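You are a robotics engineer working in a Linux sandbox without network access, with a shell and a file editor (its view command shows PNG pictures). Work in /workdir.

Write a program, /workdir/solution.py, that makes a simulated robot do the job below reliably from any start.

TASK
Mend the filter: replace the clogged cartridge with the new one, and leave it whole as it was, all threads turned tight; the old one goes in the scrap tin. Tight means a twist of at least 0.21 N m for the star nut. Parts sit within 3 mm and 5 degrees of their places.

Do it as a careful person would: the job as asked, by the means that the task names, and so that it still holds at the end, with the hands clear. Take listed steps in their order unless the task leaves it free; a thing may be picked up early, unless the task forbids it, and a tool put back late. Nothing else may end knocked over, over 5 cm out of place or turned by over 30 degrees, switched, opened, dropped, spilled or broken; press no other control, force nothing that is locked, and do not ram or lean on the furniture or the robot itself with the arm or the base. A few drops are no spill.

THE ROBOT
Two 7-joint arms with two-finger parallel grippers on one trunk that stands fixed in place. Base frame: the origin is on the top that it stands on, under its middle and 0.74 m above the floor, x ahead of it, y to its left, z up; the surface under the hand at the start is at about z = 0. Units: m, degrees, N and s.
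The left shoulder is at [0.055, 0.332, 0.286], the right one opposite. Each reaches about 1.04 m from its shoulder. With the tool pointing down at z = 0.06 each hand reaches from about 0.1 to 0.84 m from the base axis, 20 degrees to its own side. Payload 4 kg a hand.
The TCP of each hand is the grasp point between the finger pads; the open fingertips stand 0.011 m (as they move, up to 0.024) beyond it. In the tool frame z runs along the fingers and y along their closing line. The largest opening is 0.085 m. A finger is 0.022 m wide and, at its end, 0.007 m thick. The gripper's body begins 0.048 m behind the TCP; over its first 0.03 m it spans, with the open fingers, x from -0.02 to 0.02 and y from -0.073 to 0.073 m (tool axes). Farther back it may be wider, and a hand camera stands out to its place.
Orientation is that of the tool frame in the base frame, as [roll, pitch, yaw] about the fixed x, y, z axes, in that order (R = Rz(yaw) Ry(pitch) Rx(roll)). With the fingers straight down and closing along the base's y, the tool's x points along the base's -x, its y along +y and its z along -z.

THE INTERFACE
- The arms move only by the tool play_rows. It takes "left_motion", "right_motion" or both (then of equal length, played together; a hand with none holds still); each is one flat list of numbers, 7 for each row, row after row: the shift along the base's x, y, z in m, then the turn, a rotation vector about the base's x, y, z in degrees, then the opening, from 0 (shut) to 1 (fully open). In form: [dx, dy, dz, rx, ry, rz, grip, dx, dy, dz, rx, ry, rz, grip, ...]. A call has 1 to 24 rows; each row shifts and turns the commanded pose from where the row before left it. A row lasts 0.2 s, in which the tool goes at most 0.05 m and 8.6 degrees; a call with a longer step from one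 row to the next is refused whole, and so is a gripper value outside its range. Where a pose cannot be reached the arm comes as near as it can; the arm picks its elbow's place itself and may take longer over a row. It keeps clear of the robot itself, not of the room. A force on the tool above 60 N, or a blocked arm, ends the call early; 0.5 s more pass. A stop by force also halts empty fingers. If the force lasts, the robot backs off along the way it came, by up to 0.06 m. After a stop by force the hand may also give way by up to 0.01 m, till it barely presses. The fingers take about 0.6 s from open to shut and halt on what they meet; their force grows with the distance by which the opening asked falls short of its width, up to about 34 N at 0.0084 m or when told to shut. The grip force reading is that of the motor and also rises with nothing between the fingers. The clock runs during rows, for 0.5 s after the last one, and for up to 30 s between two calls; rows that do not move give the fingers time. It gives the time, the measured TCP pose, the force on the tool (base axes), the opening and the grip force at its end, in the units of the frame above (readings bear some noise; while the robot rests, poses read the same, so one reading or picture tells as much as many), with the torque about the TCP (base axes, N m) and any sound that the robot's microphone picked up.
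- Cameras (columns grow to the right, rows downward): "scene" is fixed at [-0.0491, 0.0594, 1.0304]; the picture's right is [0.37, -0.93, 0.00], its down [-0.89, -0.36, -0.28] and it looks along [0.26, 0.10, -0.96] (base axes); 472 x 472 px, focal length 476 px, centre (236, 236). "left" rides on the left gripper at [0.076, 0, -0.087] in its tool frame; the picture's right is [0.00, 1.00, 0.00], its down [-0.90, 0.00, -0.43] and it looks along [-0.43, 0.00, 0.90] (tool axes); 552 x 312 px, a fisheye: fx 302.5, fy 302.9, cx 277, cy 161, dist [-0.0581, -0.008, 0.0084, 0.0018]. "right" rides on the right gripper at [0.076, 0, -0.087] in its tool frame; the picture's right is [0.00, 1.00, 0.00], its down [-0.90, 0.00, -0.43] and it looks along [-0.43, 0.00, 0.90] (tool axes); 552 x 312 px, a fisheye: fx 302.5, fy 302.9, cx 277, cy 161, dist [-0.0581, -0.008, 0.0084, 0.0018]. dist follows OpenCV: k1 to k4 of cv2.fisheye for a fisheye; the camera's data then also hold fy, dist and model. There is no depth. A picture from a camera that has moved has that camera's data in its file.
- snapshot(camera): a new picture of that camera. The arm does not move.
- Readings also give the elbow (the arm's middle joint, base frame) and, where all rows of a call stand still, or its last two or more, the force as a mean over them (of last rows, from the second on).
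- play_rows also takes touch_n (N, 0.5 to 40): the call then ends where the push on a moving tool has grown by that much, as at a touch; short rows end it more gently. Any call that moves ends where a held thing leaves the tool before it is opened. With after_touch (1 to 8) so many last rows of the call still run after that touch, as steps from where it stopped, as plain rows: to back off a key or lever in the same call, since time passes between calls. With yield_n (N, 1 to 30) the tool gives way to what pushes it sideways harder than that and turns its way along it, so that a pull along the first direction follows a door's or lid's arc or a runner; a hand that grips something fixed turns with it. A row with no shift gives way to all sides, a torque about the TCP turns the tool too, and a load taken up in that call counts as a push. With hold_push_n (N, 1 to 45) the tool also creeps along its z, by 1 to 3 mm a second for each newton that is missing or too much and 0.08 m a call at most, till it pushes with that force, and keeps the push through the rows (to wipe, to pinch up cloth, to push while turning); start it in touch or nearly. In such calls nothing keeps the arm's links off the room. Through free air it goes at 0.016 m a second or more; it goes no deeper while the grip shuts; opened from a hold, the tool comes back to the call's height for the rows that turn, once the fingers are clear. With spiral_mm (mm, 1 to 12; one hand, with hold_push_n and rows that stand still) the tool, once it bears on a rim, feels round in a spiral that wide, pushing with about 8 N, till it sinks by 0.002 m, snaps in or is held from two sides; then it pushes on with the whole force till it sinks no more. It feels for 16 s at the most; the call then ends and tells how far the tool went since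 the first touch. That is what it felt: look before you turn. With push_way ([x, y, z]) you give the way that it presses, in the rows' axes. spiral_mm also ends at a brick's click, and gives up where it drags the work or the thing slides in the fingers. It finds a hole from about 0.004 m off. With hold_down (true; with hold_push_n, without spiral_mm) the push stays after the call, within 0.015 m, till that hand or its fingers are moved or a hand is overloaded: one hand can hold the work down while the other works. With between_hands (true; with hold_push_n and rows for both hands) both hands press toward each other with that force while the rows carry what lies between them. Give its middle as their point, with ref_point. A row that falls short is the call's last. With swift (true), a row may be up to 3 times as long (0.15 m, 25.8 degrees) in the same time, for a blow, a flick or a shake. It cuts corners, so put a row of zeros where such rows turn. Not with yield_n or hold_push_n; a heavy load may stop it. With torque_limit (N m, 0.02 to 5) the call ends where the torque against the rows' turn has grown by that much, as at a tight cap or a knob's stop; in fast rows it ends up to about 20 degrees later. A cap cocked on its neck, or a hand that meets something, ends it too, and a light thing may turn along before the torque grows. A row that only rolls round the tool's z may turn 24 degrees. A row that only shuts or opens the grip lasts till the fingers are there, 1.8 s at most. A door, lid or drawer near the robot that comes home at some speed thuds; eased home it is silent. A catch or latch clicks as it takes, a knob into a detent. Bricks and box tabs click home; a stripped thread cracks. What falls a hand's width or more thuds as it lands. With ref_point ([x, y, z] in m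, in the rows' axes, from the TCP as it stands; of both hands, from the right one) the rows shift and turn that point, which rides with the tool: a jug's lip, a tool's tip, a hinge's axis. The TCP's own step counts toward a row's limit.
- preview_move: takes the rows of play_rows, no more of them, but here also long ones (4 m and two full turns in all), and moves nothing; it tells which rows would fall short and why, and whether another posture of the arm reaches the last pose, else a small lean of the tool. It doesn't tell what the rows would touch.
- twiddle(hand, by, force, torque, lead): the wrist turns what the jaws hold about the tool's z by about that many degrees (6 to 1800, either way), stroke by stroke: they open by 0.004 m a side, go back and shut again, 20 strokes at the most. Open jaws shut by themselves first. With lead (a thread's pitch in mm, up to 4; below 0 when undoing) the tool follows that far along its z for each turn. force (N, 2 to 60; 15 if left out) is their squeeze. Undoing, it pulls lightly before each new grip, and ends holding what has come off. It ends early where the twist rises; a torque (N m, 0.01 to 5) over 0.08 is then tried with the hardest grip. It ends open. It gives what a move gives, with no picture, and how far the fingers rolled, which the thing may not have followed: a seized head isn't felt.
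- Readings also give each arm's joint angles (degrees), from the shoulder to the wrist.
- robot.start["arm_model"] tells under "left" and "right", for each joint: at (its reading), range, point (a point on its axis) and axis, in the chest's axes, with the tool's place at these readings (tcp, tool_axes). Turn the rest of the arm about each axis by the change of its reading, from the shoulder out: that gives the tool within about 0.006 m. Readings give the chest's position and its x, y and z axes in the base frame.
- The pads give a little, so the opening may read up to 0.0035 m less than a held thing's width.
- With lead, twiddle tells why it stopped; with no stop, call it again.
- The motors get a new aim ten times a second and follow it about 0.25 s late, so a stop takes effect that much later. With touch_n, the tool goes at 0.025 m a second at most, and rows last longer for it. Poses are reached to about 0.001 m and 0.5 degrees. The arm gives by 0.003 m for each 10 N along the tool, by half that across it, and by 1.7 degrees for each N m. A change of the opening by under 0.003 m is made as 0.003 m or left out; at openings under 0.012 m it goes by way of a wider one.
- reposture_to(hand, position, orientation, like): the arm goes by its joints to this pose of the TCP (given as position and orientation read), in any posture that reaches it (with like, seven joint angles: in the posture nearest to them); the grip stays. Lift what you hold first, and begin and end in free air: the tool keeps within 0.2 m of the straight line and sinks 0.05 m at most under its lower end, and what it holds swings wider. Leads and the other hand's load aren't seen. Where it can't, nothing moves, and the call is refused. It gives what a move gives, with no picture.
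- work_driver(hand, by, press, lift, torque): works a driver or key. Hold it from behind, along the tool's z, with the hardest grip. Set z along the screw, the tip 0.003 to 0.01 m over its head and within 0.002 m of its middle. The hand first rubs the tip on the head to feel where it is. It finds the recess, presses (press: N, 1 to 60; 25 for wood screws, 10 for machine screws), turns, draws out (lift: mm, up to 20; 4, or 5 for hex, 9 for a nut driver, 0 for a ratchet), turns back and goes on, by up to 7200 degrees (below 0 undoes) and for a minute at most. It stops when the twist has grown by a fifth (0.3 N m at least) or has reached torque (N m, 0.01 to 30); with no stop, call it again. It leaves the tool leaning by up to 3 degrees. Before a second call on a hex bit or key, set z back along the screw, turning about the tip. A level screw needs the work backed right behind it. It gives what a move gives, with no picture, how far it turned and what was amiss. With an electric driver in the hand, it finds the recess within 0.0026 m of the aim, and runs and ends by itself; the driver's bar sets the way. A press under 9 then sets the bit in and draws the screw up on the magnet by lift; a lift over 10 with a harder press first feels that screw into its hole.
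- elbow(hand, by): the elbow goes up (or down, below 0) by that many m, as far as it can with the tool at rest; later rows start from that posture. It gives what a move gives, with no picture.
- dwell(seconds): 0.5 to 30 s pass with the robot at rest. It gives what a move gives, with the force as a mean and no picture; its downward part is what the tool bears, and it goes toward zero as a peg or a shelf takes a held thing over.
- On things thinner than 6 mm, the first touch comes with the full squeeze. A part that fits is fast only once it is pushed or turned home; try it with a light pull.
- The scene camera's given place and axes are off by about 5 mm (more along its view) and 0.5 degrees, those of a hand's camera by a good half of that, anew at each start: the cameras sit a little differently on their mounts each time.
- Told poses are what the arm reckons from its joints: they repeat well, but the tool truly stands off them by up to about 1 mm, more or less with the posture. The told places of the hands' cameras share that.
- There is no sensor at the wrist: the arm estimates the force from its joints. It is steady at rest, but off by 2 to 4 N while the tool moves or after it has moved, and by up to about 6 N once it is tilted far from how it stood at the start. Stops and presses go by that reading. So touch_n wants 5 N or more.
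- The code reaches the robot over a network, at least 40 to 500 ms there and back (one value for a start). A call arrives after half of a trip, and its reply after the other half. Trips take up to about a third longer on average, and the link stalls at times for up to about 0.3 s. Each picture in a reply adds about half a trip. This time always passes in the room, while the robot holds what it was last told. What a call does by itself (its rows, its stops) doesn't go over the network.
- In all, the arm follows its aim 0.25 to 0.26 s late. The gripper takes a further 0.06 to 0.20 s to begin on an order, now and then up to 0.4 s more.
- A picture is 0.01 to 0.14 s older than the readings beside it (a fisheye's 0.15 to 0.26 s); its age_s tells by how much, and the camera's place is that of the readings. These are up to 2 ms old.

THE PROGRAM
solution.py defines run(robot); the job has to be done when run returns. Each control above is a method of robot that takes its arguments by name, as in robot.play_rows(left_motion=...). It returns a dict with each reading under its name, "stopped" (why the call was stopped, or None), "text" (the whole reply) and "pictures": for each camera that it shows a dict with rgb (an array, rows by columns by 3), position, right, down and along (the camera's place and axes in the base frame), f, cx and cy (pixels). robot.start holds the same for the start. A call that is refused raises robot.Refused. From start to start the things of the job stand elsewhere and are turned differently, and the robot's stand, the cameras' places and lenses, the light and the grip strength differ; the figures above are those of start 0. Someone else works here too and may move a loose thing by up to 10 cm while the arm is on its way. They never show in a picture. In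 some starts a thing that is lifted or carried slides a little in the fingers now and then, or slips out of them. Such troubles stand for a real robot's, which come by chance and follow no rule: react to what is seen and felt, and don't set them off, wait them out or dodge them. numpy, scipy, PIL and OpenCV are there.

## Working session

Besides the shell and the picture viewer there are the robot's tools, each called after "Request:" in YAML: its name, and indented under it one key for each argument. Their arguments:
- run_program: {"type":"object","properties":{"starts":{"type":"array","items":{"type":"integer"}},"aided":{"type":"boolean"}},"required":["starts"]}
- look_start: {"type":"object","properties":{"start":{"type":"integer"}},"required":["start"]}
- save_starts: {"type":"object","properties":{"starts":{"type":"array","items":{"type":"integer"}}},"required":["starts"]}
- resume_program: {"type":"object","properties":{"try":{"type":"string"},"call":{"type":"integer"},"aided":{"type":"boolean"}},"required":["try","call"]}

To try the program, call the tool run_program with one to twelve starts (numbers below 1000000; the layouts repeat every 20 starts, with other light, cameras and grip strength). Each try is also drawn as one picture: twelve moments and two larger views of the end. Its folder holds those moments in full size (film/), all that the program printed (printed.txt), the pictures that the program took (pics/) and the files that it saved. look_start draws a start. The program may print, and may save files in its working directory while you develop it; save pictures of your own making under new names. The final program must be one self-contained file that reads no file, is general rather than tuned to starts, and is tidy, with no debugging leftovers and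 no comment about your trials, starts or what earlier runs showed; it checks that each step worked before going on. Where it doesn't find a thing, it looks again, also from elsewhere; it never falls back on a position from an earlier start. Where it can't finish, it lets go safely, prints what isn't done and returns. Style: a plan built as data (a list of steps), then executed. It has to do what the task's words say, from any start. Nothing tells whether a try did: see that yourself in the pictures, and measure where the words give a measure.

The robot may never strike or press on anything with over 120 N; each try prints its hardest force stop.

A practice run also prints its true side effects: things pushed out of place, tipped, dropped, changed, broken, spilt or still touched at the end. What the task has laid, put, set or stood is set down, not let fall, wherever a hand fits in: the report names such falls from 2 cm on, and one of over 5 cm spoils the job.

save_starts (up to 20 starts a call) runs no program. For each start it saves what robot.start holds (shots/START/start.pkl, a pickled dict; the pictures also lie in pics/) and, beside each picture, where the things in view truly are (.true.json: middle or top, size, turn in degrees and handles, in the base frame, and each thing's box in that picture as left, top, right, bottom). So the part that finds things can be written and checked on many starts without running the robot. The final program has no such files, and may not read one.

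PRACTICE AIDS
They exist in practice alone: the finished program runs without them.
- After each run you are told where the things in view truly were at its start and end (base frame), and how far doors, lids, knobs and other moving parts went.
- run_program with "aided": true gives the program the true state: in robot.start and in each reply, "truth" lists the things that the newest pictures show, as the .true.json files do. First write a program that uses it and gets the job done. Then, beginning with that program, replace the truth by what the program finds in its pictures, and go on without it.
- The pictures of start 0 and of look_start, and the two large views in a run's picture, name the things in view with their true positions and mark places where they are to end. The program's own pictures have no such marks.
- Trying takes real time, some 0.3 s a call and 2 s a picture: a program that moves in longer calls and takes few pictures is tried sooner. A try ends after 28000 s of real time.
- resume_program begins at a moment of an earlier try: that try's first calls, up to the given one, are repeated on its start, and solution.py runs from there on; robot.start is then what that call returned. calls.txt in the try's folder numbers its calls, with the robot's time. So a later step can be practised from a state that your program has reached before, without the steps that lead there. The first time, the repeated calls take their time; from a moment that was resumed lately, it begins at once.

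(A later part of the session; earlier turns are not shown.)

View /workdir/tmp/scenes0.png

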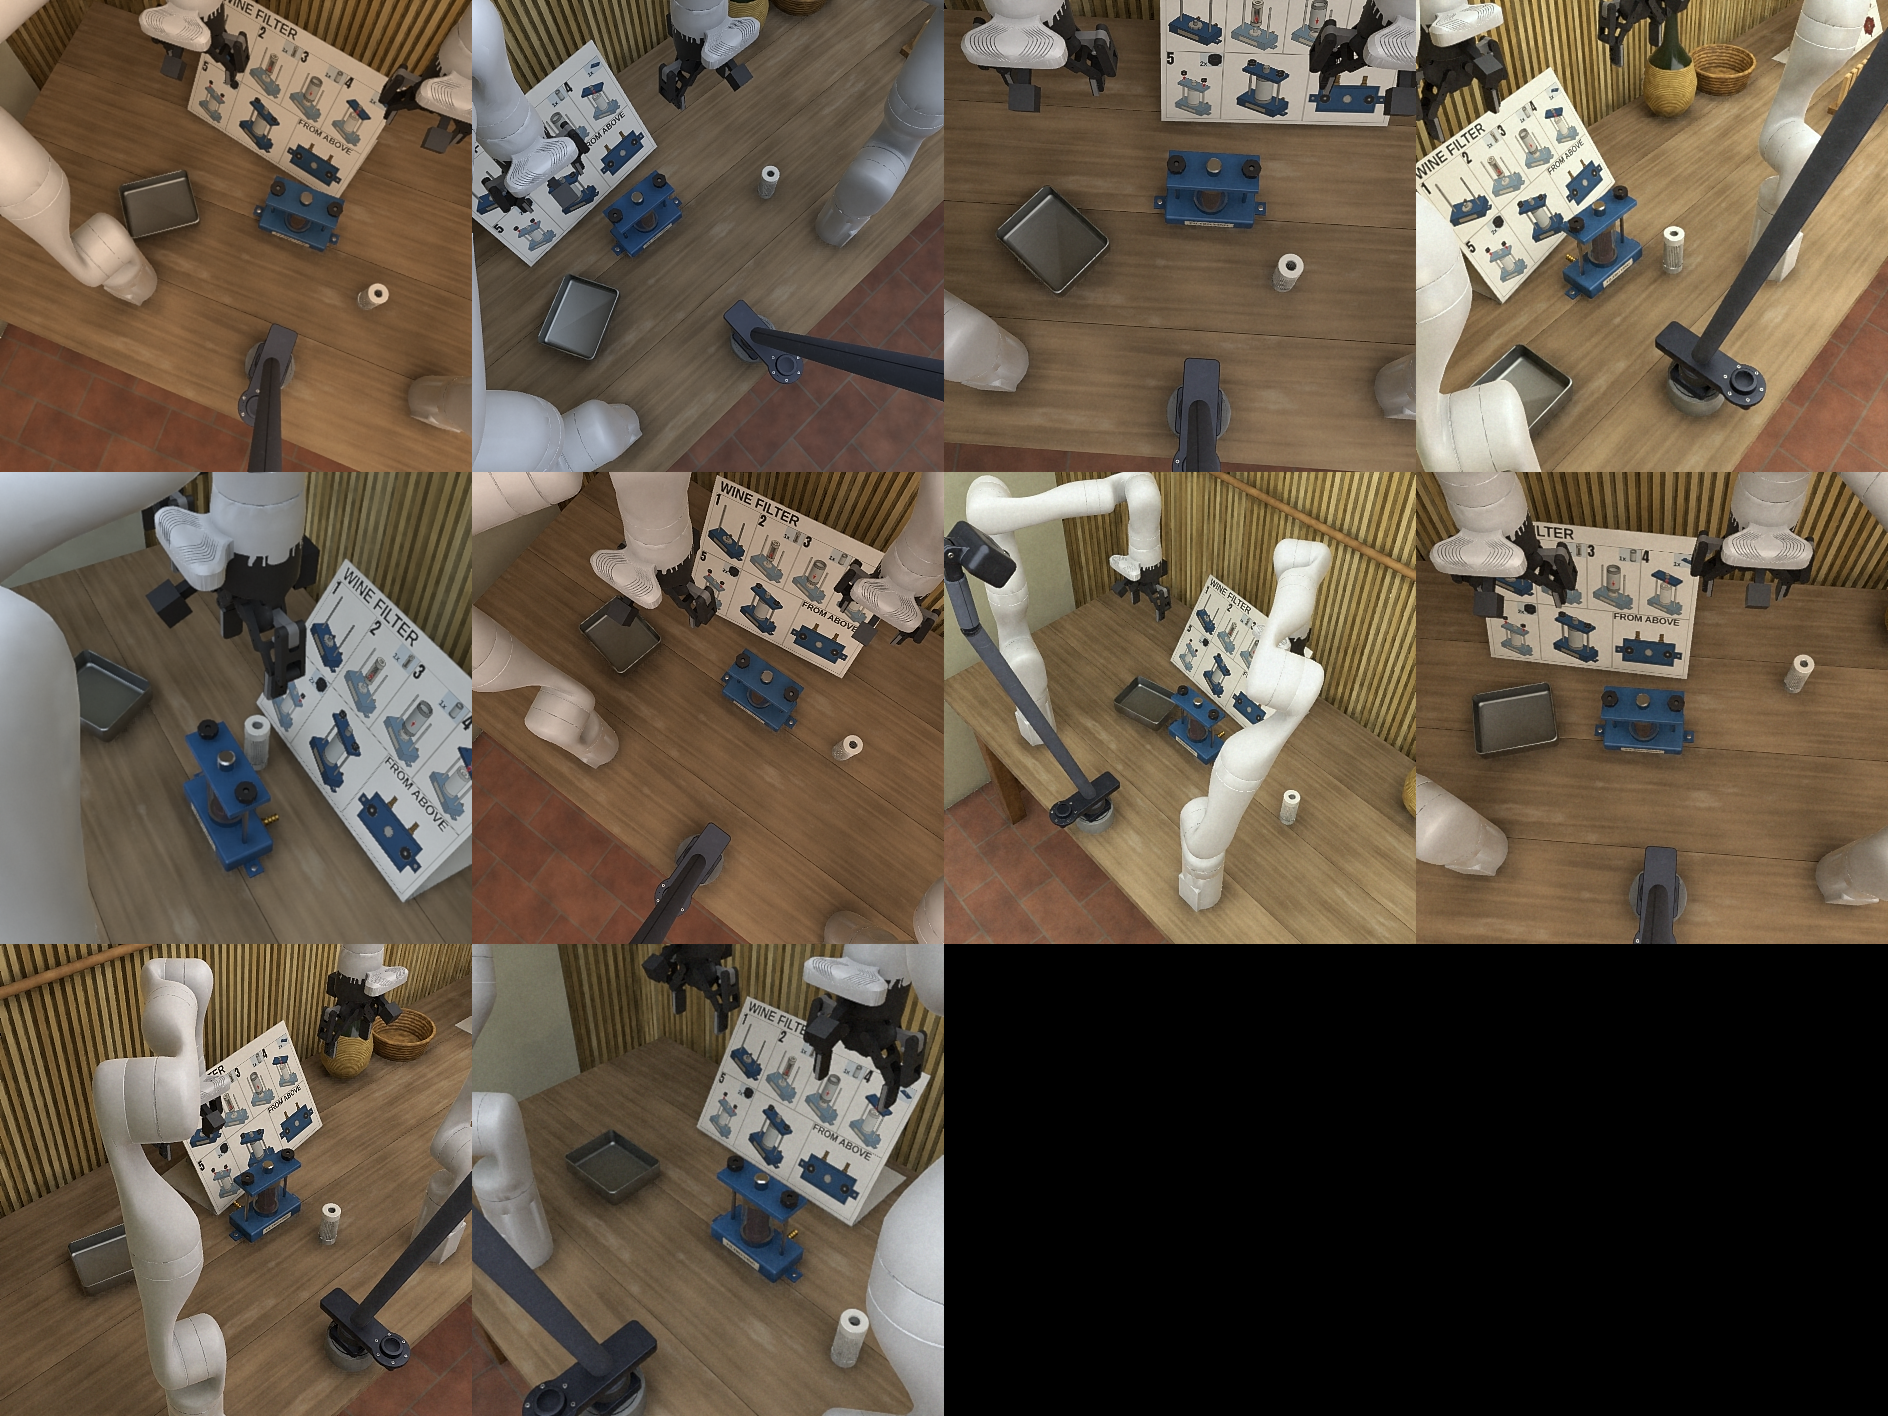

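View /workdir/tmp/scenes1.png

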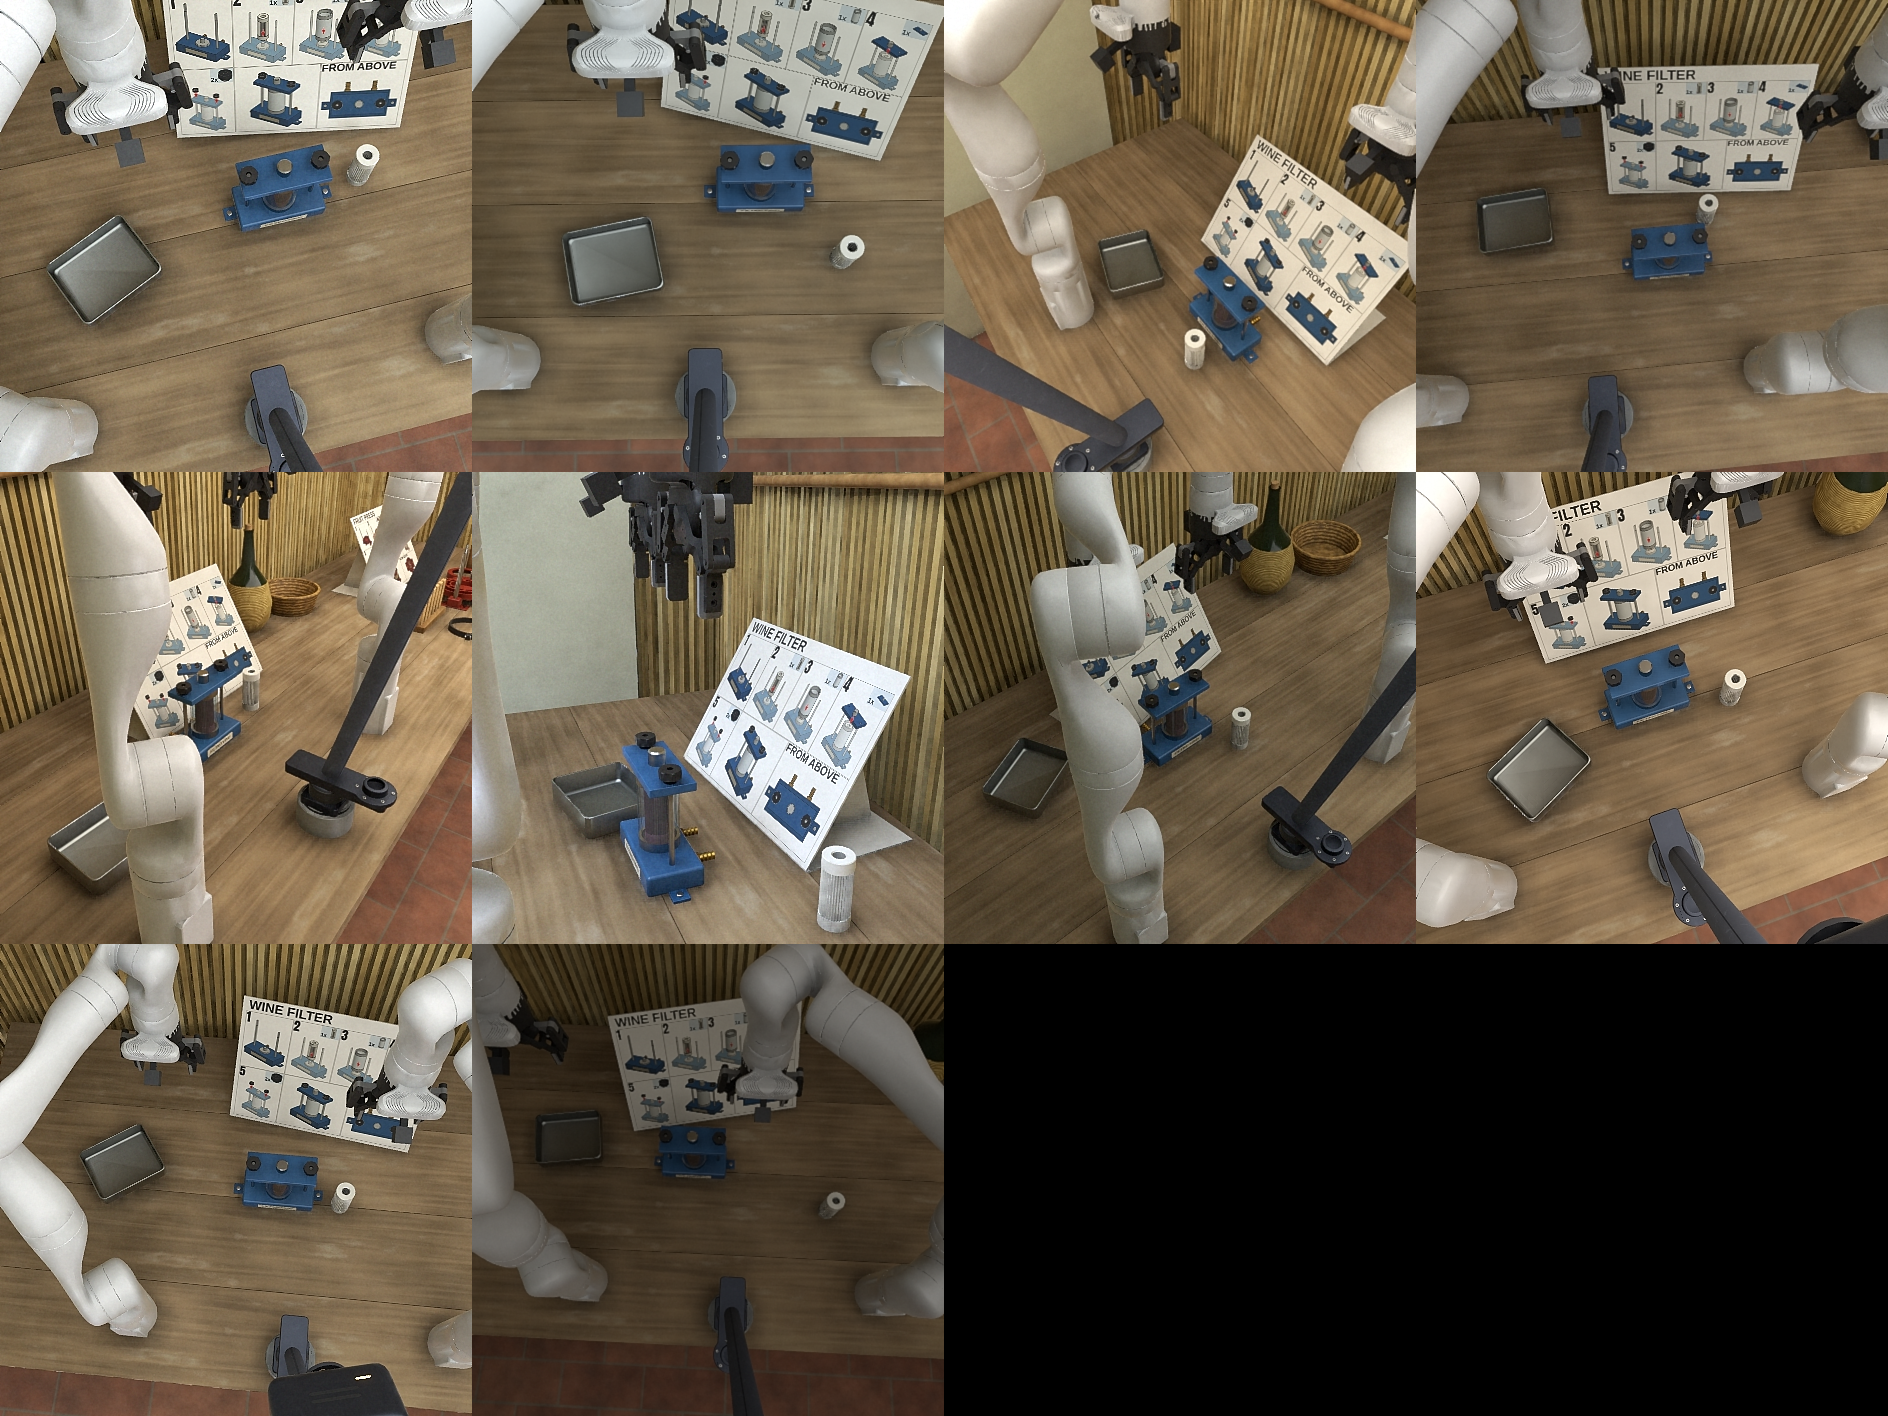

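```bash
cd /workdir; cat > lib0.py <<'E'
import numpy as np, cv2, json, pickle, time
from scipy.spatial.transform import Rotation as Rot
from PIL import Image
DOWN=np.diag([-1.,1.,-1.])
def Rz(a): return Rot.from_euler('z',a,degrees=True).as_matrix()
def Ry(a): return Rot.from_euler('y',a,degrees=True).as_matrix()
def Rx(a): return Rot.from_euler('x',a,degrees=True).as_matrix()
class B:
    def __init__(s,robot):
        s.r=robot; s.last=robot.start; s.grip={'left':1.,'right':1.}
    def pos(s,h): return np.array(s.last[h+'_position'],float)
    def rot(s,h): return Rot.from_euler('xyz',s.last[h+'_orientation'],degrees=True).as_matrix()
    def show(s,h,tag=''):
        l=s.last
        print(tag,'t',l['time_s'],l[h+'_position'],l[h+'_orientation'],'F',l[h+'_contact_force'],'T',l[h+'_ft_torque'],'w',l[h+'_width'],l[h+'_finger_force'],'stop',l['stopped'], 'q', l[h+'_joint angles'])
    def rows(s,h,rows,**k):
        s.last=s.r.play_rows(**{h+'_motion':[float(x) for r in rows for x in r]},**k)
        s.grip[h]=rows[-1][6]
        return s.last
    def go(s,h,p,R=None,g=None,step=0.04,**k):
        p0=s.pos(h); R0=s.rot(h)
        d=np.array(p)-p0
        rv=np.zeros(3) if R is None else Rot.from_matrix(R@R0.T).as_rotvec(degrees=True)
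        n=int(max(1,np.ceil(np.linalg.norm(d)/step),np.ceil(np.linalg.norm(rv)/8)))
        g=s.grip[h] if g is None else g
        rows=[[*(d/n),*(rv/n),g]]*n
        while rows:
            s.rows(h,rows[:24],**k); rows=rows[24:]
            if s.last['stopped']: break
        return s.last
    def snap(s,c):
        r=s.r.snapshot(camera=c)
        return r
E
cat > body.py <<'E'
def run(robot):
    b=B(robot)
    tr={t['name']:t for t in robot.start['truth']}
    print(robot.start['truth'])
    c=np.array(tr['filter head']['centre'])
    h='right'
    r=b.go('left',[0.35,0.45,0.4],DOWN); print(r['text']); print(r.keys(), r['pictures'].keys())
    r=b.go(h,[0.42,0.12,0.33],Ry(-25)@DOWN); b.show(h)
    r=b.snap(h); print(r['text']); print(r.keys())
    r=b.go(h,[0.42,0.22,0.28],Ry(-25)@DOWN); b.show(h);b.snap(h)
    r=b.go(h,[0.42,0.08,0.28],Ry(-25)@DOWN); b.show(h);b.snap(h)
    r=b.go(h,[c[0],c[1],0.28],DOWN); b.show(h);b.snap(h)
    r=b.go(h,[c[0],c[1],0.22],DOWN); b.show(h);b.snap(h)
    r=b.go(h,[c[0],c[1]-0.058,0.2],DOWN); b.show(h);b.snap(h)
    r=b.go(h,[c[0]-0.05,c[1],0.22],Ry(-20)@DOWN); b.show(h);b.snap(h)
    r=b.go(h,[c[0]-0.08,c[1],0.13],Ry(-35)@DOWN); b.show(h);b.snap(h)
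    r=b.go(h,[c[0]-0.08,c[1],0.24],DOWN); b.show(h)
    n=tr['new cartridge']['centre']
    r=b.go(h,[n[0],n[1],0.24],DOWN); b.show(h);b.snap(h)
    r=b.go(h,[n[0],n[1],0.13],DOWN); b.show(h);b.snap(h)
E
cat lib0.py body.py > solution.py
```

```text
(no output)
```

Request:
run_program:
  starts: [0]
  aided: true

```text
start 0: the program ran to its end; ended at 27 s after 22 calls; force stops 0; side effects: none; picture: runs/002_start0/film.png
truly, at the start (base frame, m): new cartridge middle [0.204, -0.147, 0.049], turned -167.0 degrees; clear sleeve middle [0.31, 0.05, 0.087], turned -90.0 degrees; filter head middle [0.31, 0.05, 0.155], turned -90.0 degrees; star nut middle [0.31, 0.108, 0.163], turned -90.0 degrees; star nut middle [0.31, -0.008, 0.163], turned -90.0 degrees; clogged cartridge middle [0.31, 0.05, 0.087], turned -90.0 degrees; flt scrap top [0.232, 0.348, 0.004], turned -53.0 degrees; wine filter leaflet middle [0.535, 0.167, 0.133], turned -103.0 degrees; scrap tin middle [0.232, 0.348, 0.02], turned -53.0 degrees
truly, at the end (base frame, m): new cartridge middle [0.204, -0.147, 0.049], turned -167.0 degrees; clear sleeve middle [0.31, 0.05, 0.087], turned -90.0 degrees; filter head middle [0.31, 0.05, 0.155], turned -90.0 degrees; star nut middle [0.31, 0.108, 0.163], turned -90.0 degrees; star nut middle [0.31, -0.008, 0.163], turned -90.0 degrees; clogged cartridge middle [0.31, 0.05, 0.087], turned -90.0 degrees; flt scrap top [0.232, 0.348, 0.004], turned -53.0 degrees; scrap tin middle [0.232, 0.348, 0.02], turned -53.0 degrees
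-0.273, 0.6961]
left joints allow a turn about the tool's z of: [30.0, -360.0]
chest position: [-0.0001, 0.0, 0.2858]
chest axes: [[1.0, 0.0, 0.0], [0.0, 1.0, 0.0], [0.0, 0.0, 1.0]]
dict_keys(['stopped', 'text', 'time_s', 'left_position', 'left_orientation', 'left_contact_force', 'left_ft_torque', 'left_width', 'left_finger_force', 'left_joint angles', 'left_elbow', 'right_position', 'right_orientation', 'right_contact_force', 'right_ft_torque', 'right_width', 'right_finger_force', 'right_joint angles', 'right_elbow', "left joints allow a turn about the tool's z of", 'chest position', 'chest axes', 'truth', 'pictures']) dict_keys([])
 t 4.6 [0.42, 0.1204, 0.3311] [179.9, 25.0, 179.7] F [0.8, 0.0, 1.6] T [0.12, 0.16, -0.03] w 0.0853 0.0 stop None q [61.5, 27.7, -2.3, 70.9, 24.6, 71.4, 110.4]
taken
dict_keys(['stopped', 'text', 'taken', 'truth', 'pictures'])
 t 6.7 [0.4202, 0.2201, 0.279] [180.0, 24.9, -179.9] F [2.2, -1.5, 1.5] T [0.2, 0.28, 0.28] w 0.0853 0.2 stop None q [66.8, 42.4, -0.9, 54.2, 24.4, 74.6, 108.0]
 t 9.0 [0.4192, 0.0791, 0.2799] [179.6, 24.9, -179.9] F [1.7, 0.0, 1.3] T [-0.05, 0.25, 0.2] w 0.0853 0.1 stop None q [60.7, 24.1, 0.4, 86.2, 24.8, 58.9, 108.9]
 t 11.3 [0.3102, 0.0504, 0.2809] [-179.6, 0.6, 179.9] F [0.8, 1.1, 1.3] T [-0.18, 0.18, 0.3] w 0.0853 0.2 stop None q [51.5, 21.7, -8.0, 84.5, 3.8, 74.0, 120.0]
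 t 13.2 [0.3104, 0.0504, 0.2192] [-179.7, -0.3, 179.9] F [0.1, -0.2, -0.7] T [0.0, -0.04, 0.22] w 0.0853 0.0 stop None q [50.5, 25.1, -8.6, 91.4, 3.9, 64.1, 119.8]
 t 15.1 [0.3105, -0.009, 0.2004] [179.7, -0.4, -179.6] F [-1.8, 0.7, 1.0] T [-0.15, -0.21, 0.19] w 0.0853 0.1 stop None q [46.4, 20.3, -6.7, 102.9, 2.2, 57.0, 126.5]
 t 17.4 [0.2587, 0.0515, 0.22] [-179.9, 20.2, 179.9] F [1.5, -1.7, 0.5] T [0.21, 0.18, 0.27] w 0.0853 0.0 stop None q [85.1, 18.2, 11.4, 105.9, 20.3, 52.6, 93.6]
 t 19.6 [0.2313, 0.0495, 0.13] [179.7, 34.9, 179.6] F [1.0, -2.1, 1.5] T [0.19, 0.11, 0.3] w 0.0853 0.1 stop None q [112.4, 32.2, 30.1, 118.4, 34.4, 35.7, 64.4]
 t 22.0 [0.2289, 0.0501, 0.2401] [-179.9, 0.1, -179.5] F [-0.3, 0.4, 0.7] T [-0.21, -0.01, 0.14] w 0.0853 0.0 stop None q [66.5, 18.4, 0.7, 97.2, -0.1, 64.5, 114.7]
 t 24.1 [0.2037, -0.1479, 0.2397] [179.8, -0.1, 179.9] F [0.3, -0.3, 0.7] T [-0.03, 0.08, 0.16] w 0.0853 0.1 stop None q [55.0, -5.8, 3.5, 125.4, 0.1, 60.3, 128.4]
 t 26.2 [0.2043, -0.1466, 0.1297] [-179.9, 0.1, 180.0] F [-0.6, -0.2, 1.1] T [-0.06, -0.11, 0.15] w 0.0853 0.0 stop None q [54.1, 8.2, 2.7, 138.5, -0.5, 33.2, 128.9]
```

```bash
cd /workdir; ls runs/002_start0 runs/002_start0/pics; cat runs/002_start0/calls.txt | cut -c1-200| head; head -c 3500 runs/002_start0/printed.txt | tail -c 1900; cat > tmp/mont.py <<'E'
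import sys, numpy as np
from PIL import Image, ImageDraw
out=sys.argv[1]; cols=int(sys.argv[2]); sc=float(sys.argv[3]); fs=sys.argv[4:]
ims=[Image.open(f).convert('RGB') for f in fs]
ims=[i.resize((int(i.width*sc),int(i.height*sc)),Image.LANCZOS) for i in ims]
w=max(i.width for i in ims); h=max(i.height for i in ims)
rows=(len(ims)+cols-1)//cols
M=Image.new('RGB',(w*cols,h*rows))
for k,i in enumerate(ims):
    ImageDraw.Draw(i).text((3,3),'/'.join(fs[k].split('/')[-3:]),fill=(255,255,0))
    M.paste(i,((k%cols)*w,(k//cols)*h))
M.save(out)
E
python3 tmp/mont.py tmp/m.png 3 1.2 runs/002_start0/pics/*right.png
```

```text
runs/002_start0:
calls.txt
film
film.png
pics
printed.txt
solution.py

runs/002_start0/pics:
000_left.json
000_left.png
000_right.json
000_right.png
000_scene.json
000_scene.png
003_right.json
003_right.png
006_right.json
006_right.png
008_right.json
008_right.png
010_right.json
010_right.png
013_right.json
013_right.png
015_right.json
015_right.png
018_right.json
018_right.png
020_right.json
020_right.png
024_right.json
024_right.png
026_right.json
026_right.png
1 2.5 s play_rows
2 4.6 s play_rows
3 5.0 s snapshot
4 6.7 s play_rows
5 7.0 s snapshot
6 9.0 s play_rows
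7 9.4 s snapshot
8 11.3 s play_rows
9 11.7 s snapshot
10 13.2 s play_rows
[180.0, 0.0, -179.9]
right_contact_force: [0.1, 0.2, -0.3]
right_ft_torque: [-0.01, 0.01, 0.01]
right_width: 0.0853
right_finger_force: 0.1
right_joint angles: [39.7, 13.2, -0.8, 70.6, 0.1, 96.2, 139.6]
right_elbow: [0.137, -0.273, 0.6961]
left joints allow a turn about the tool's z of: [30.0, -360.0]
chest position: [-0.0001, 0.0, 0.2858]
chest axes: [[1.0, 0.0, 0.0], [0.0, 1.0, 0.0], [0.0, 0.0, 1.0]]
dict_keys(['stopped', 'text', 'time_s', 'left_position', 'left_orientation', 'left_contact_force', 'left_ft_torque', 'left_width', 'left_finger_force', 'left_joint angles', 'left_elbow', 'right_position', 'right_orientation', 'right_contact_force', 'right_ft_torque', 'right_width', 'right_finger_force', 'right_joint angles', 'right_elbow', "left joints allow a turn about the tool's z of", 'chest position', 'chest axes', 'truth', 'pictures']) dict_keys([])
 t 4.6 [0.42, 0.1204, 0.3311] [179.9, 25.0, 179.7] F [0.8, 0.0, 1.6] T [0.12, 0.16, -0.03] w 0.0853 0.0 stop None q [61.5, 27.7, -2.3, 70.9, 24.6, 71.4, 110.4]
taken
dict_keys(['stopped', 'text', 'taken', 'truth', 'pictures'])
 t 6.7 [0.4202, 0.2201, 0.279] [180.0, 24.9, -179.9] F [2.2, -1.5, 1.5] T [0.2, 0.28, 0.28] w 0.0853 0.2 stop None q [66.8, 42.4, -0.9, 54.2, 24.4, 74.6, 108.0]
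 t 9.0 [0.4192, 0.0791, 0.2799] [179.6, 24.9, -179.9] F [1.7, 0.0, 1.3] T [-0.05, 0.25, 0.2] w 0.0853 0.1 stop None q [60.7, 24.1, 0.4, 86.2, 24.8, 58.9, 108.9]
 t 11.3 [0.3102, 0.0504, 0.2809] [-179.6, 0.6, 179.9] F [0.8, 1.1, 1.3] T [-0.18, 0.18, 0.3] w 0.0853 0.2 stop None q [51.5, 21.7, -8.0, 84.5, 3.8, 74.0, 120.0]
 t 13.2 [0.3104, 0.0504, 0.2192] [-179.7, -0.3, 179.9] F [0.1, -0.2, -0.7] T [0.0, -0.04, 0.22] w 0.0853 0.0 stop None q [50.5, 25.1, -8.6, 91.4, 3.9, 64.1, 119.8]
 t 15.1 [0.3105, -0.009, 0.2004] [179.7, -0.4, -179.6] F [-1.8, 0.7, 1.0] T [-0.15, -0.21, 0.19] w 0.0853 0.1 stop None q [46.4, 20.3, -6.7, 102.9, 2.2, 57.0, 1
```

View /workdir/tmp/m.png

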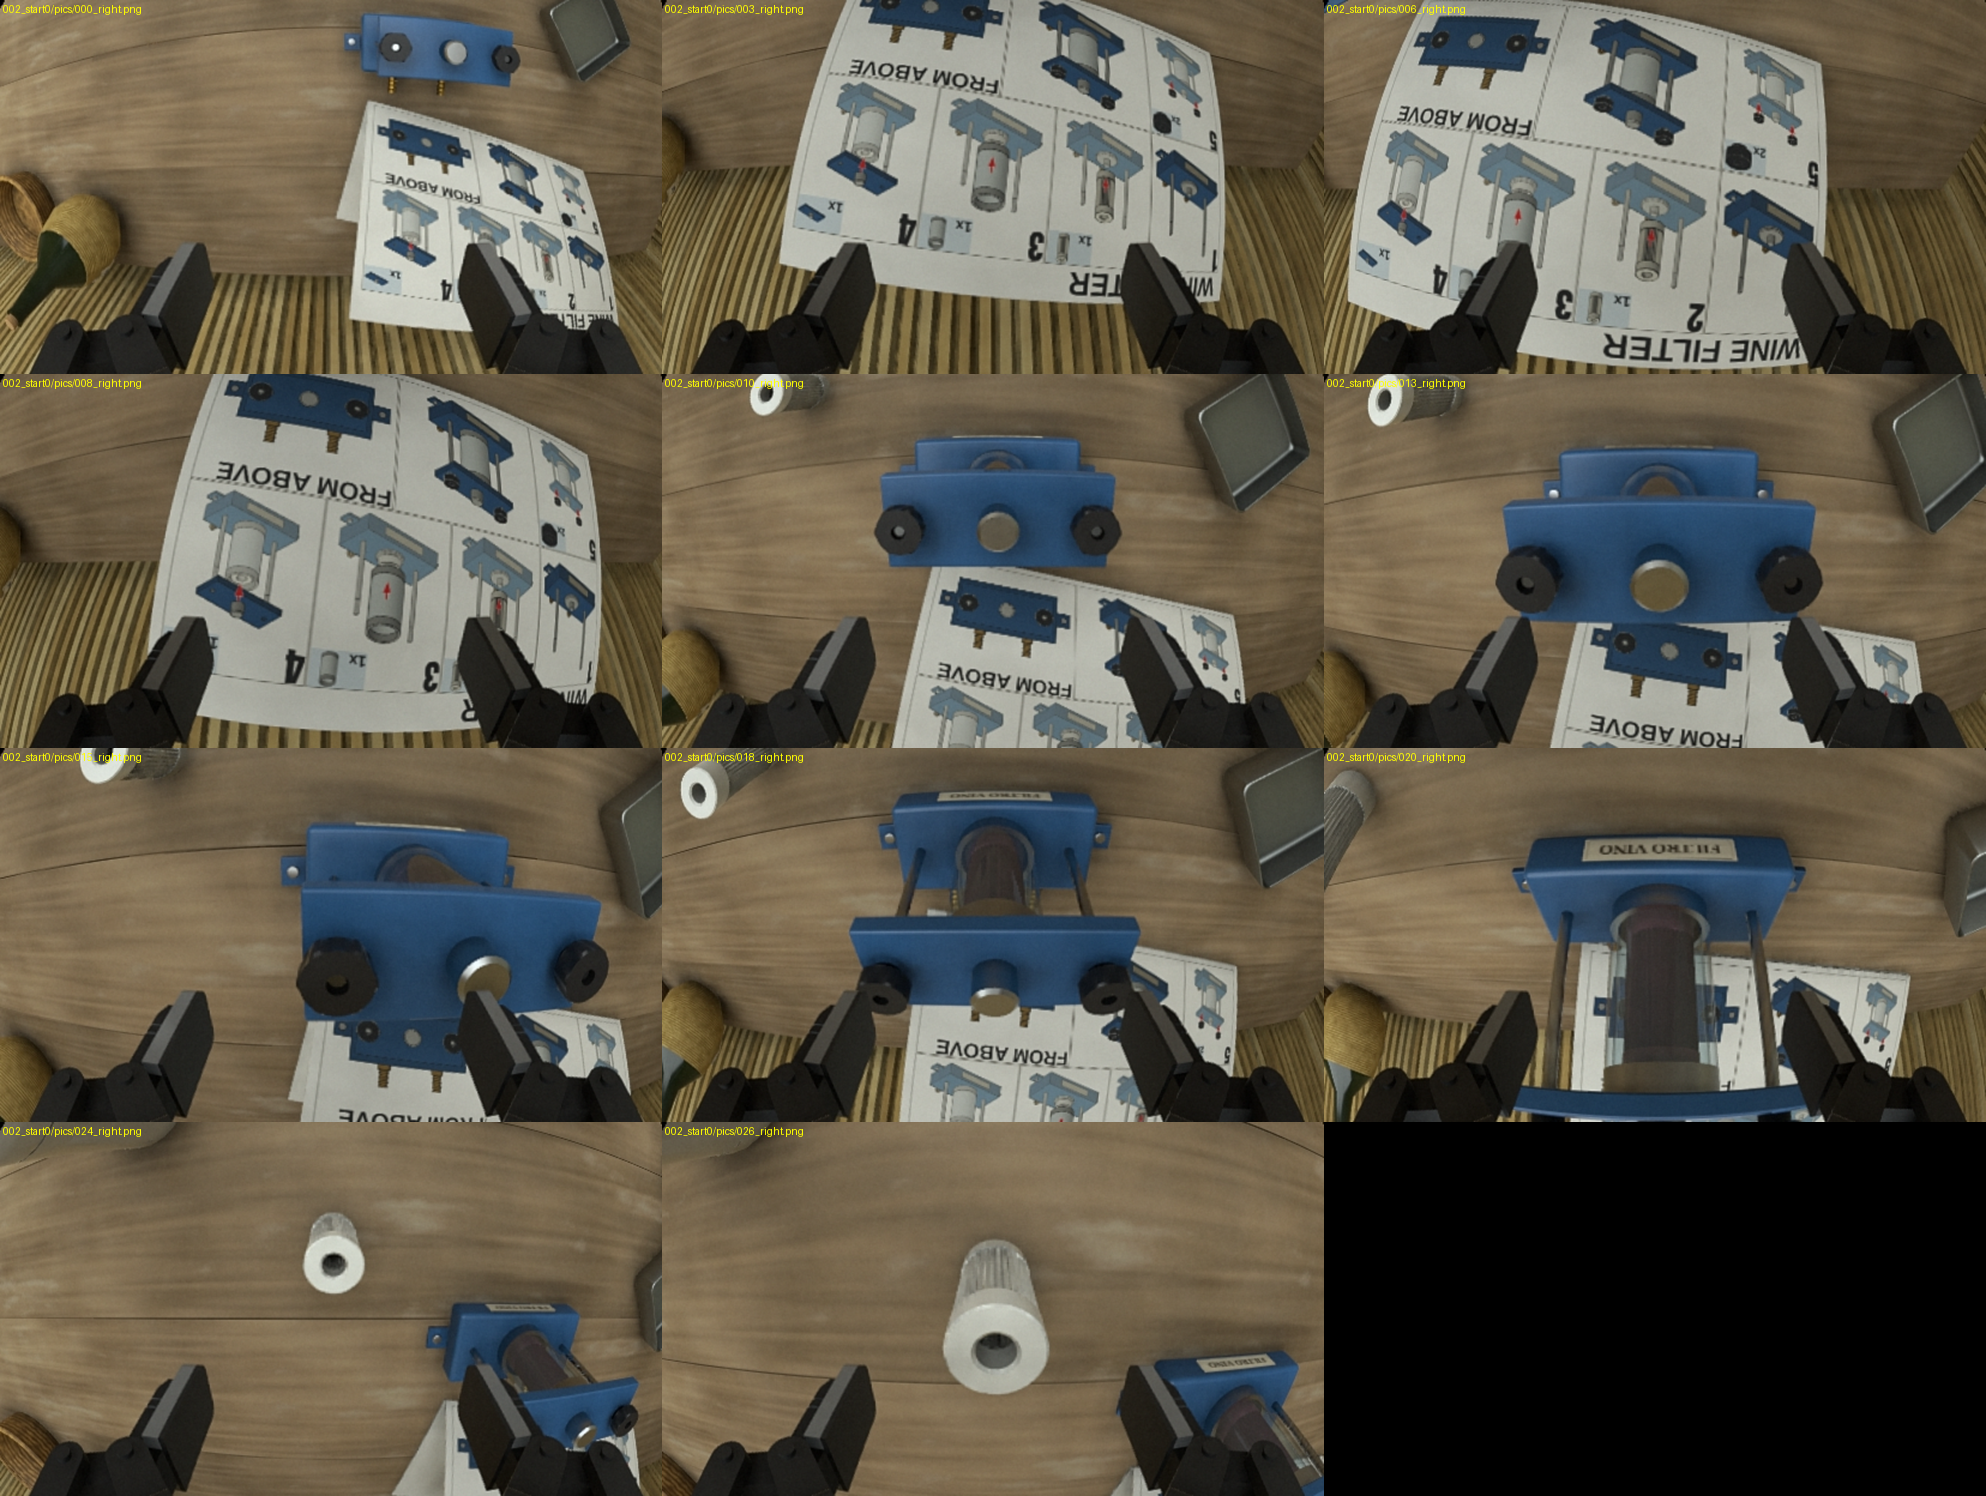

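```bash
cd /workdir; python3 - <<'E'
from PIL import Image
P='runs/002_start0/pics/'
a=Image.open(P+'006_right.png').rotate(180).crop((100,0,552,312)).resize((904,624),Image.LANCZOS)
b=Image.open(P+'013_right.png').crop((130,50,430,230)).resize((1050,630),Image.LANCZOS)
c=Image.open(P+'020_right.png').crop((130,50,430,312)).resize((900,786),Image.LANCZOS)
d=Image.open(P+'018_right.png').crop((130,20,430,240)).resize((1050,770),Image.LANCZOS)
M=Image.new('RGB',(1960,1420)); M.paste(a,(0,0)); M.paste(b,(905,0)); M.paste(c,(0,632)); M.paste(d,(905,632)); M.save('tmp/m.png')
E
```

```text
(no output)
```

View /workdir/tmp/m.png

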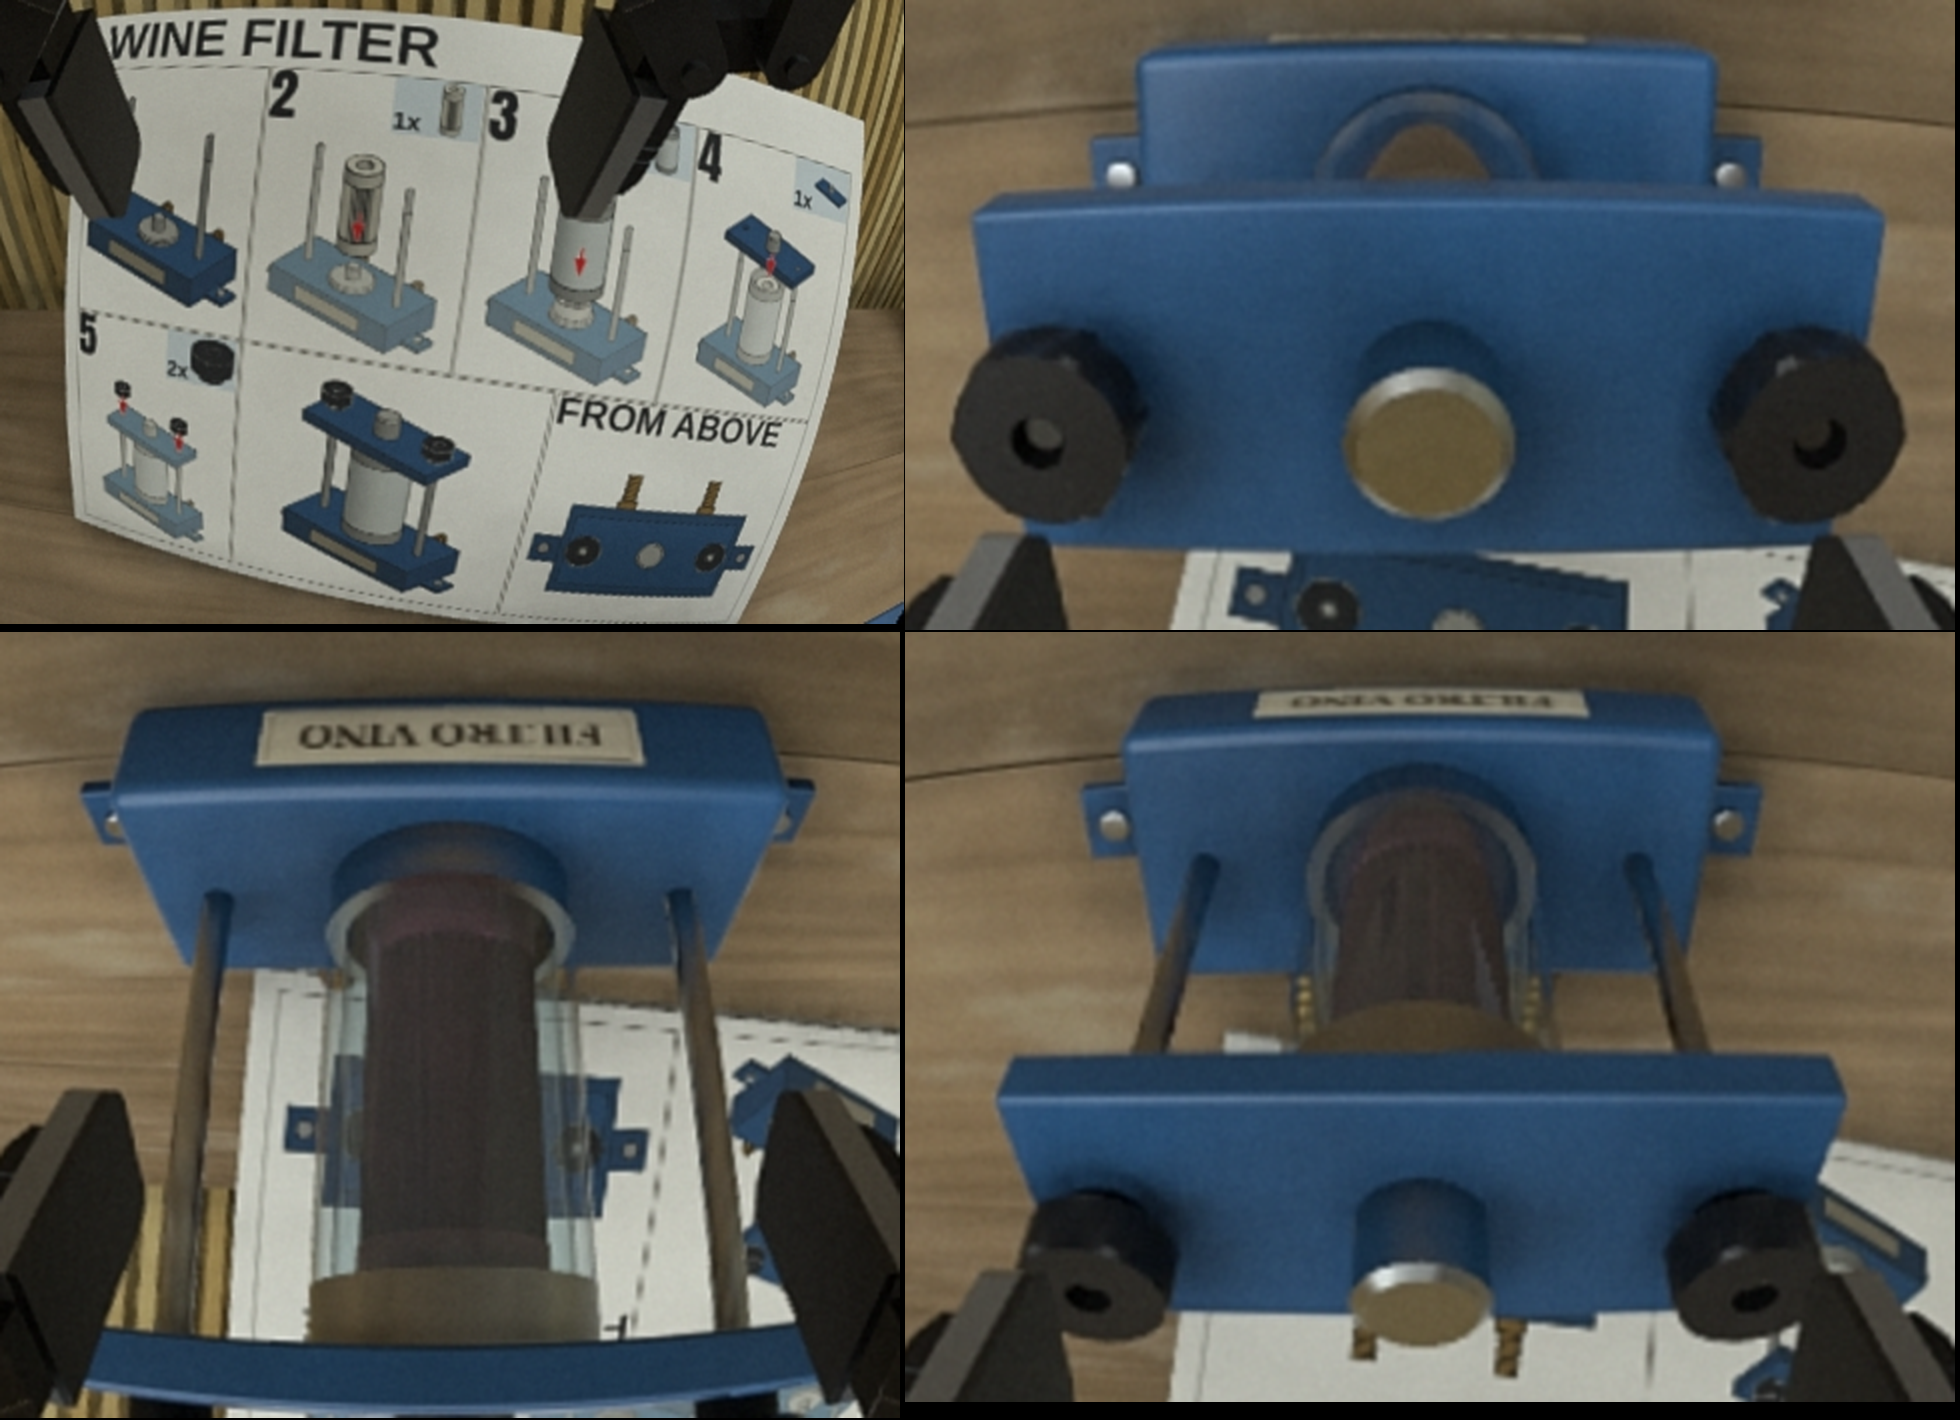

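```bash
cd /workdir; cat > body.py <<'E'
def run(robot):
    b=B(robot)
    tr={t['name']:t for t in robot.start['truth']}
    c=np.array(tr['filter head']['centre'])
    h='right'
    r=b.go('left',[0.35,0.45,0.4],DOWN)
    r=b.go(h,[0.36,-0.15,0.25],DOWN); b.show(h)
    r=b.go(h,[0.36,-0.15,0.04],DOWN); b.show(h)
    for i in range(3):
        b.rows(h,[[0,0,0,0,0,0,1]]); b.show(h,'zero')
    for d in [0.0003]*4+[-0.0003]*4+[0.001]*3+[-0.001]*3:
        b.rows(h,[[d,0,0,0,0,0,1]]); b.show(h,'x%g'%d)
    for g in [1,0.8,0.7,0.55,0.45,0.35,0.25,0.]:
        b.rows(h,[[0,0,0,0,0,0,g]]); b.show(h,'g%g'%g)
        b.snap(h)
        r=b.go(h,[0.36,-0.15,0.0],DOWN,step=0.002,touch_n=6); b.show(h,'touch'); print(r['text'][:300] if g==1 else '')
        r=b.go(h,[0.36,-0.15,0.035],DOWN); b.show(h)
    r=b.go(h,[0.36,-0.15,0.25],DOWN,g=0.55); b.show(h)
    r=b.go(h,[c[0],c[1]-0.058,0.23],DOWN); b.show(h)
    r=b.go(h,[c[0],c[1]-0.058,0.181],DOWN,step=0.01); b.show(h)
    r=b.go(h,[c[0],c[1]-0.058,0.181],DOWN); b.show(h); b.snap(h)
    for i in range(5):
        b.last=r=robot.twiddle(hand=h,by=-720,force=30,lead=-1.25,torque=0.6); print(r['text'][:400]); b.show(h)
        print([t for t in b.snap(h)['truth'] if t['name']=='star nut'])
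        if 'off' in r['text'][:300]: break
E
cat lib0.py body.py > solution.py
```

```text
(no output)
```

Request:
run_program:
  starts: [0]
  aided: true

```text
start 0: the program ran to its end; ended at 364 s after 67 calls; force stops 0; side effects: none; picture: runs/003_start0/film.png
truly, at the start (base frame, m): new cartridge middle [0.204, -0.147, 0.049], turned -167.0 degrees; clear sleeve middle [0.31, 0.05, 0.087], turned -90.0 degrees; filter head middle [0.31, 0.05, 0.155], turned -90.0 degrees; star nut middle [0.31, 0.108, 0.163], turned -90.0 degrees; star nut middle [0.31, -0.008, 0.163], turned -90.0 degrees; clogged cartridge middle [0.31, 0.05, 0.087], turned -90.0 degrees; flt scrap top [0.232, 0.348, 0.004], turned -53.0 degrees; wine filter leaflet middle [0.535, 0.167, 0.133], turned -103.0 degrees; scrap tin middle [0.232, 0.348, 0.02], turned -53.0 degrees
truly, at the end (base frame, m): new cartridge middle [0.204, -0.147, 0.049], turned -167.0 degrees; clear sleeve middle [0.31, 0.05, 0.087], turned -90.0 degrees; filter head middle [0.31, 0.05, 0.156], turned -90.0 degrees; star nut middle [0.31, 0.108, 0.163], turned -90.0 degrees; star nut middle [0.31, -0.008, 0.17], turned -179.0 degrees; clogged cartridge middle [0.31, 0.05, 0.087], turned -90.0 degrees; flt scrap top [0.232, 0.348, 0.004], turned -53.0 degrees; wine filter leaflet middle [0.535, 0.167, 0.133], turned -103.0 degrees; scrap tin middle [0.232, 0.348, 0.02], turned -53.0 degrees
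 0.7]
left_mean force: [-1.44, -0.67, 0.68]
left_ft_torque: [0.0, -0.25, 0.04]
left_width: 0.0853
left_finger_force: 0.0
left_joint angles: [-88.7, 29.6, -106.0, 88.2, 28.7, 99.3, 165.4]
left_elbow: [0.051, 0.5329, 0.655]
right_position: [0.3101, -0.0076, 0.1882]
right_orie
 t 296.2 [0.3101, -0.0076, 0.1882] [-179.5, -0.9, -179.3] F [1.1, 0.6, 0.8] T [-0.02, 0.27, 0.22] w 0.0444 0.0 stop None q [13.3, 34.0, -58.7, 101.9, 31.6, 63.5, 97.9]
[{'name': 'star nut', 'centre': [0.31, 0.108, 0.163], 'size': [0.03, 0.03, 0.018], 'yaw': -90.0, 'tilt': 0, 'foot_top_z': [0.154, 0.172]}, {'name': 'star nut', 'centre': [0.31, -0.008, 0.17], 'size': [0.03, 0.03, 0.018], 'yaw': -90.0, 'tilt': 0, 'foot_top_z': [0.161, 0.179]}]
time_s: 318.5
left_position: [0.3501, 0.4493, 0.3995]
left_orientation: [-180.0, 0.1, -179.9]
left_contact_force: [-1.3, -0.7, 0.7]
left_ft_torque: [0.0, -0.22, 0.04]
left_width: 0.0853
left_finger_force: 0.1
left_joint angles: [-88.6, 29.6, -106.0, 88.2, 28.7, 99.3, 165.4]
left_elbow: [0.051, 0.5329, 0.655]
right_position: [0.3101, -0.0084, 0.1943]
right_orientation: [179.1, -0.4, -89.5]
right_co
 t 318.5 [0.3101, -0.0084, 0.1943] [179.1, -0.4, -89.5] F [0.3, 0.4, 0.9] T [-0.13, 0.06, 0.23] w 0.03 33.9 stop it has come off its thread and is still held q [5.7, 51.5, -86.2, 101.1, 51.4, 80.4, 168.5]
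[{'name': 'star nut', 'centre': [0.31, 0.108, 0.163], 'size': [0.03, 0.03, 0.018], 'yaw': -90.0, 'tilt': 0, 'foot_top_z': [0.154, 0.172]}, {'name': 'star nut', 'centre': [0.31, -0.008, 0.175], 'size': [0.03, 0.03, 0.018], 'yaw': -180.0, 'tilt': 2, 'foot_top_z': [0.166, 0.185]}]
time_s: 363.5
left_position: [0.3501, 0.4493, 0.3995]
left_orientation: [-180.0, 0.1, -179.9]
left_contact_force: [-1.3, -0.7, 0.6]
left_mean force: [-1.24, -0.74, 0.64]
left_ft_torque: [-0.02, -0.24, 0.04]
left_width: 0.0853
left_finger_force: 0.0
left_joint angles: [-88.6, 29.6, -106.1, 88.2, 28.8, 99.3, 165.3]
left_elbow: [0.051, 0.5329, 0.655]
right_position: [0.3096, -0.0072, 0.1964]
right_or
 t 363.5 [0.3096, -0.0072, 0.1964] [-179.1, 0.0, 114.2] F [-0.6, 0.3, -0.1] T [-0.01, -0.09, 0.25] w 0.0444 0.1 stop the twist at the wrist rose to the torque asked for q [22.4, 26.9, -41.9, 101.4, 19.8, 60.2, 42.7]
[{'name': 'star nut', 'centre': [0.31, 0.108, 0.163], 'size': [0.03, 0.03, 0.018], 'yaw': -90.0, 'tilt': 0, 'foot_top_z': [0.154, 0.172]}, {'name': 'star nut', 'centre': [0.31, -0.008, 0.17], 'size': [0.03, 0.03, 0.018], 'yaw': -179.0, 'tilt': 0, 'foot_top_z': [0.161, 0.179]}]
```

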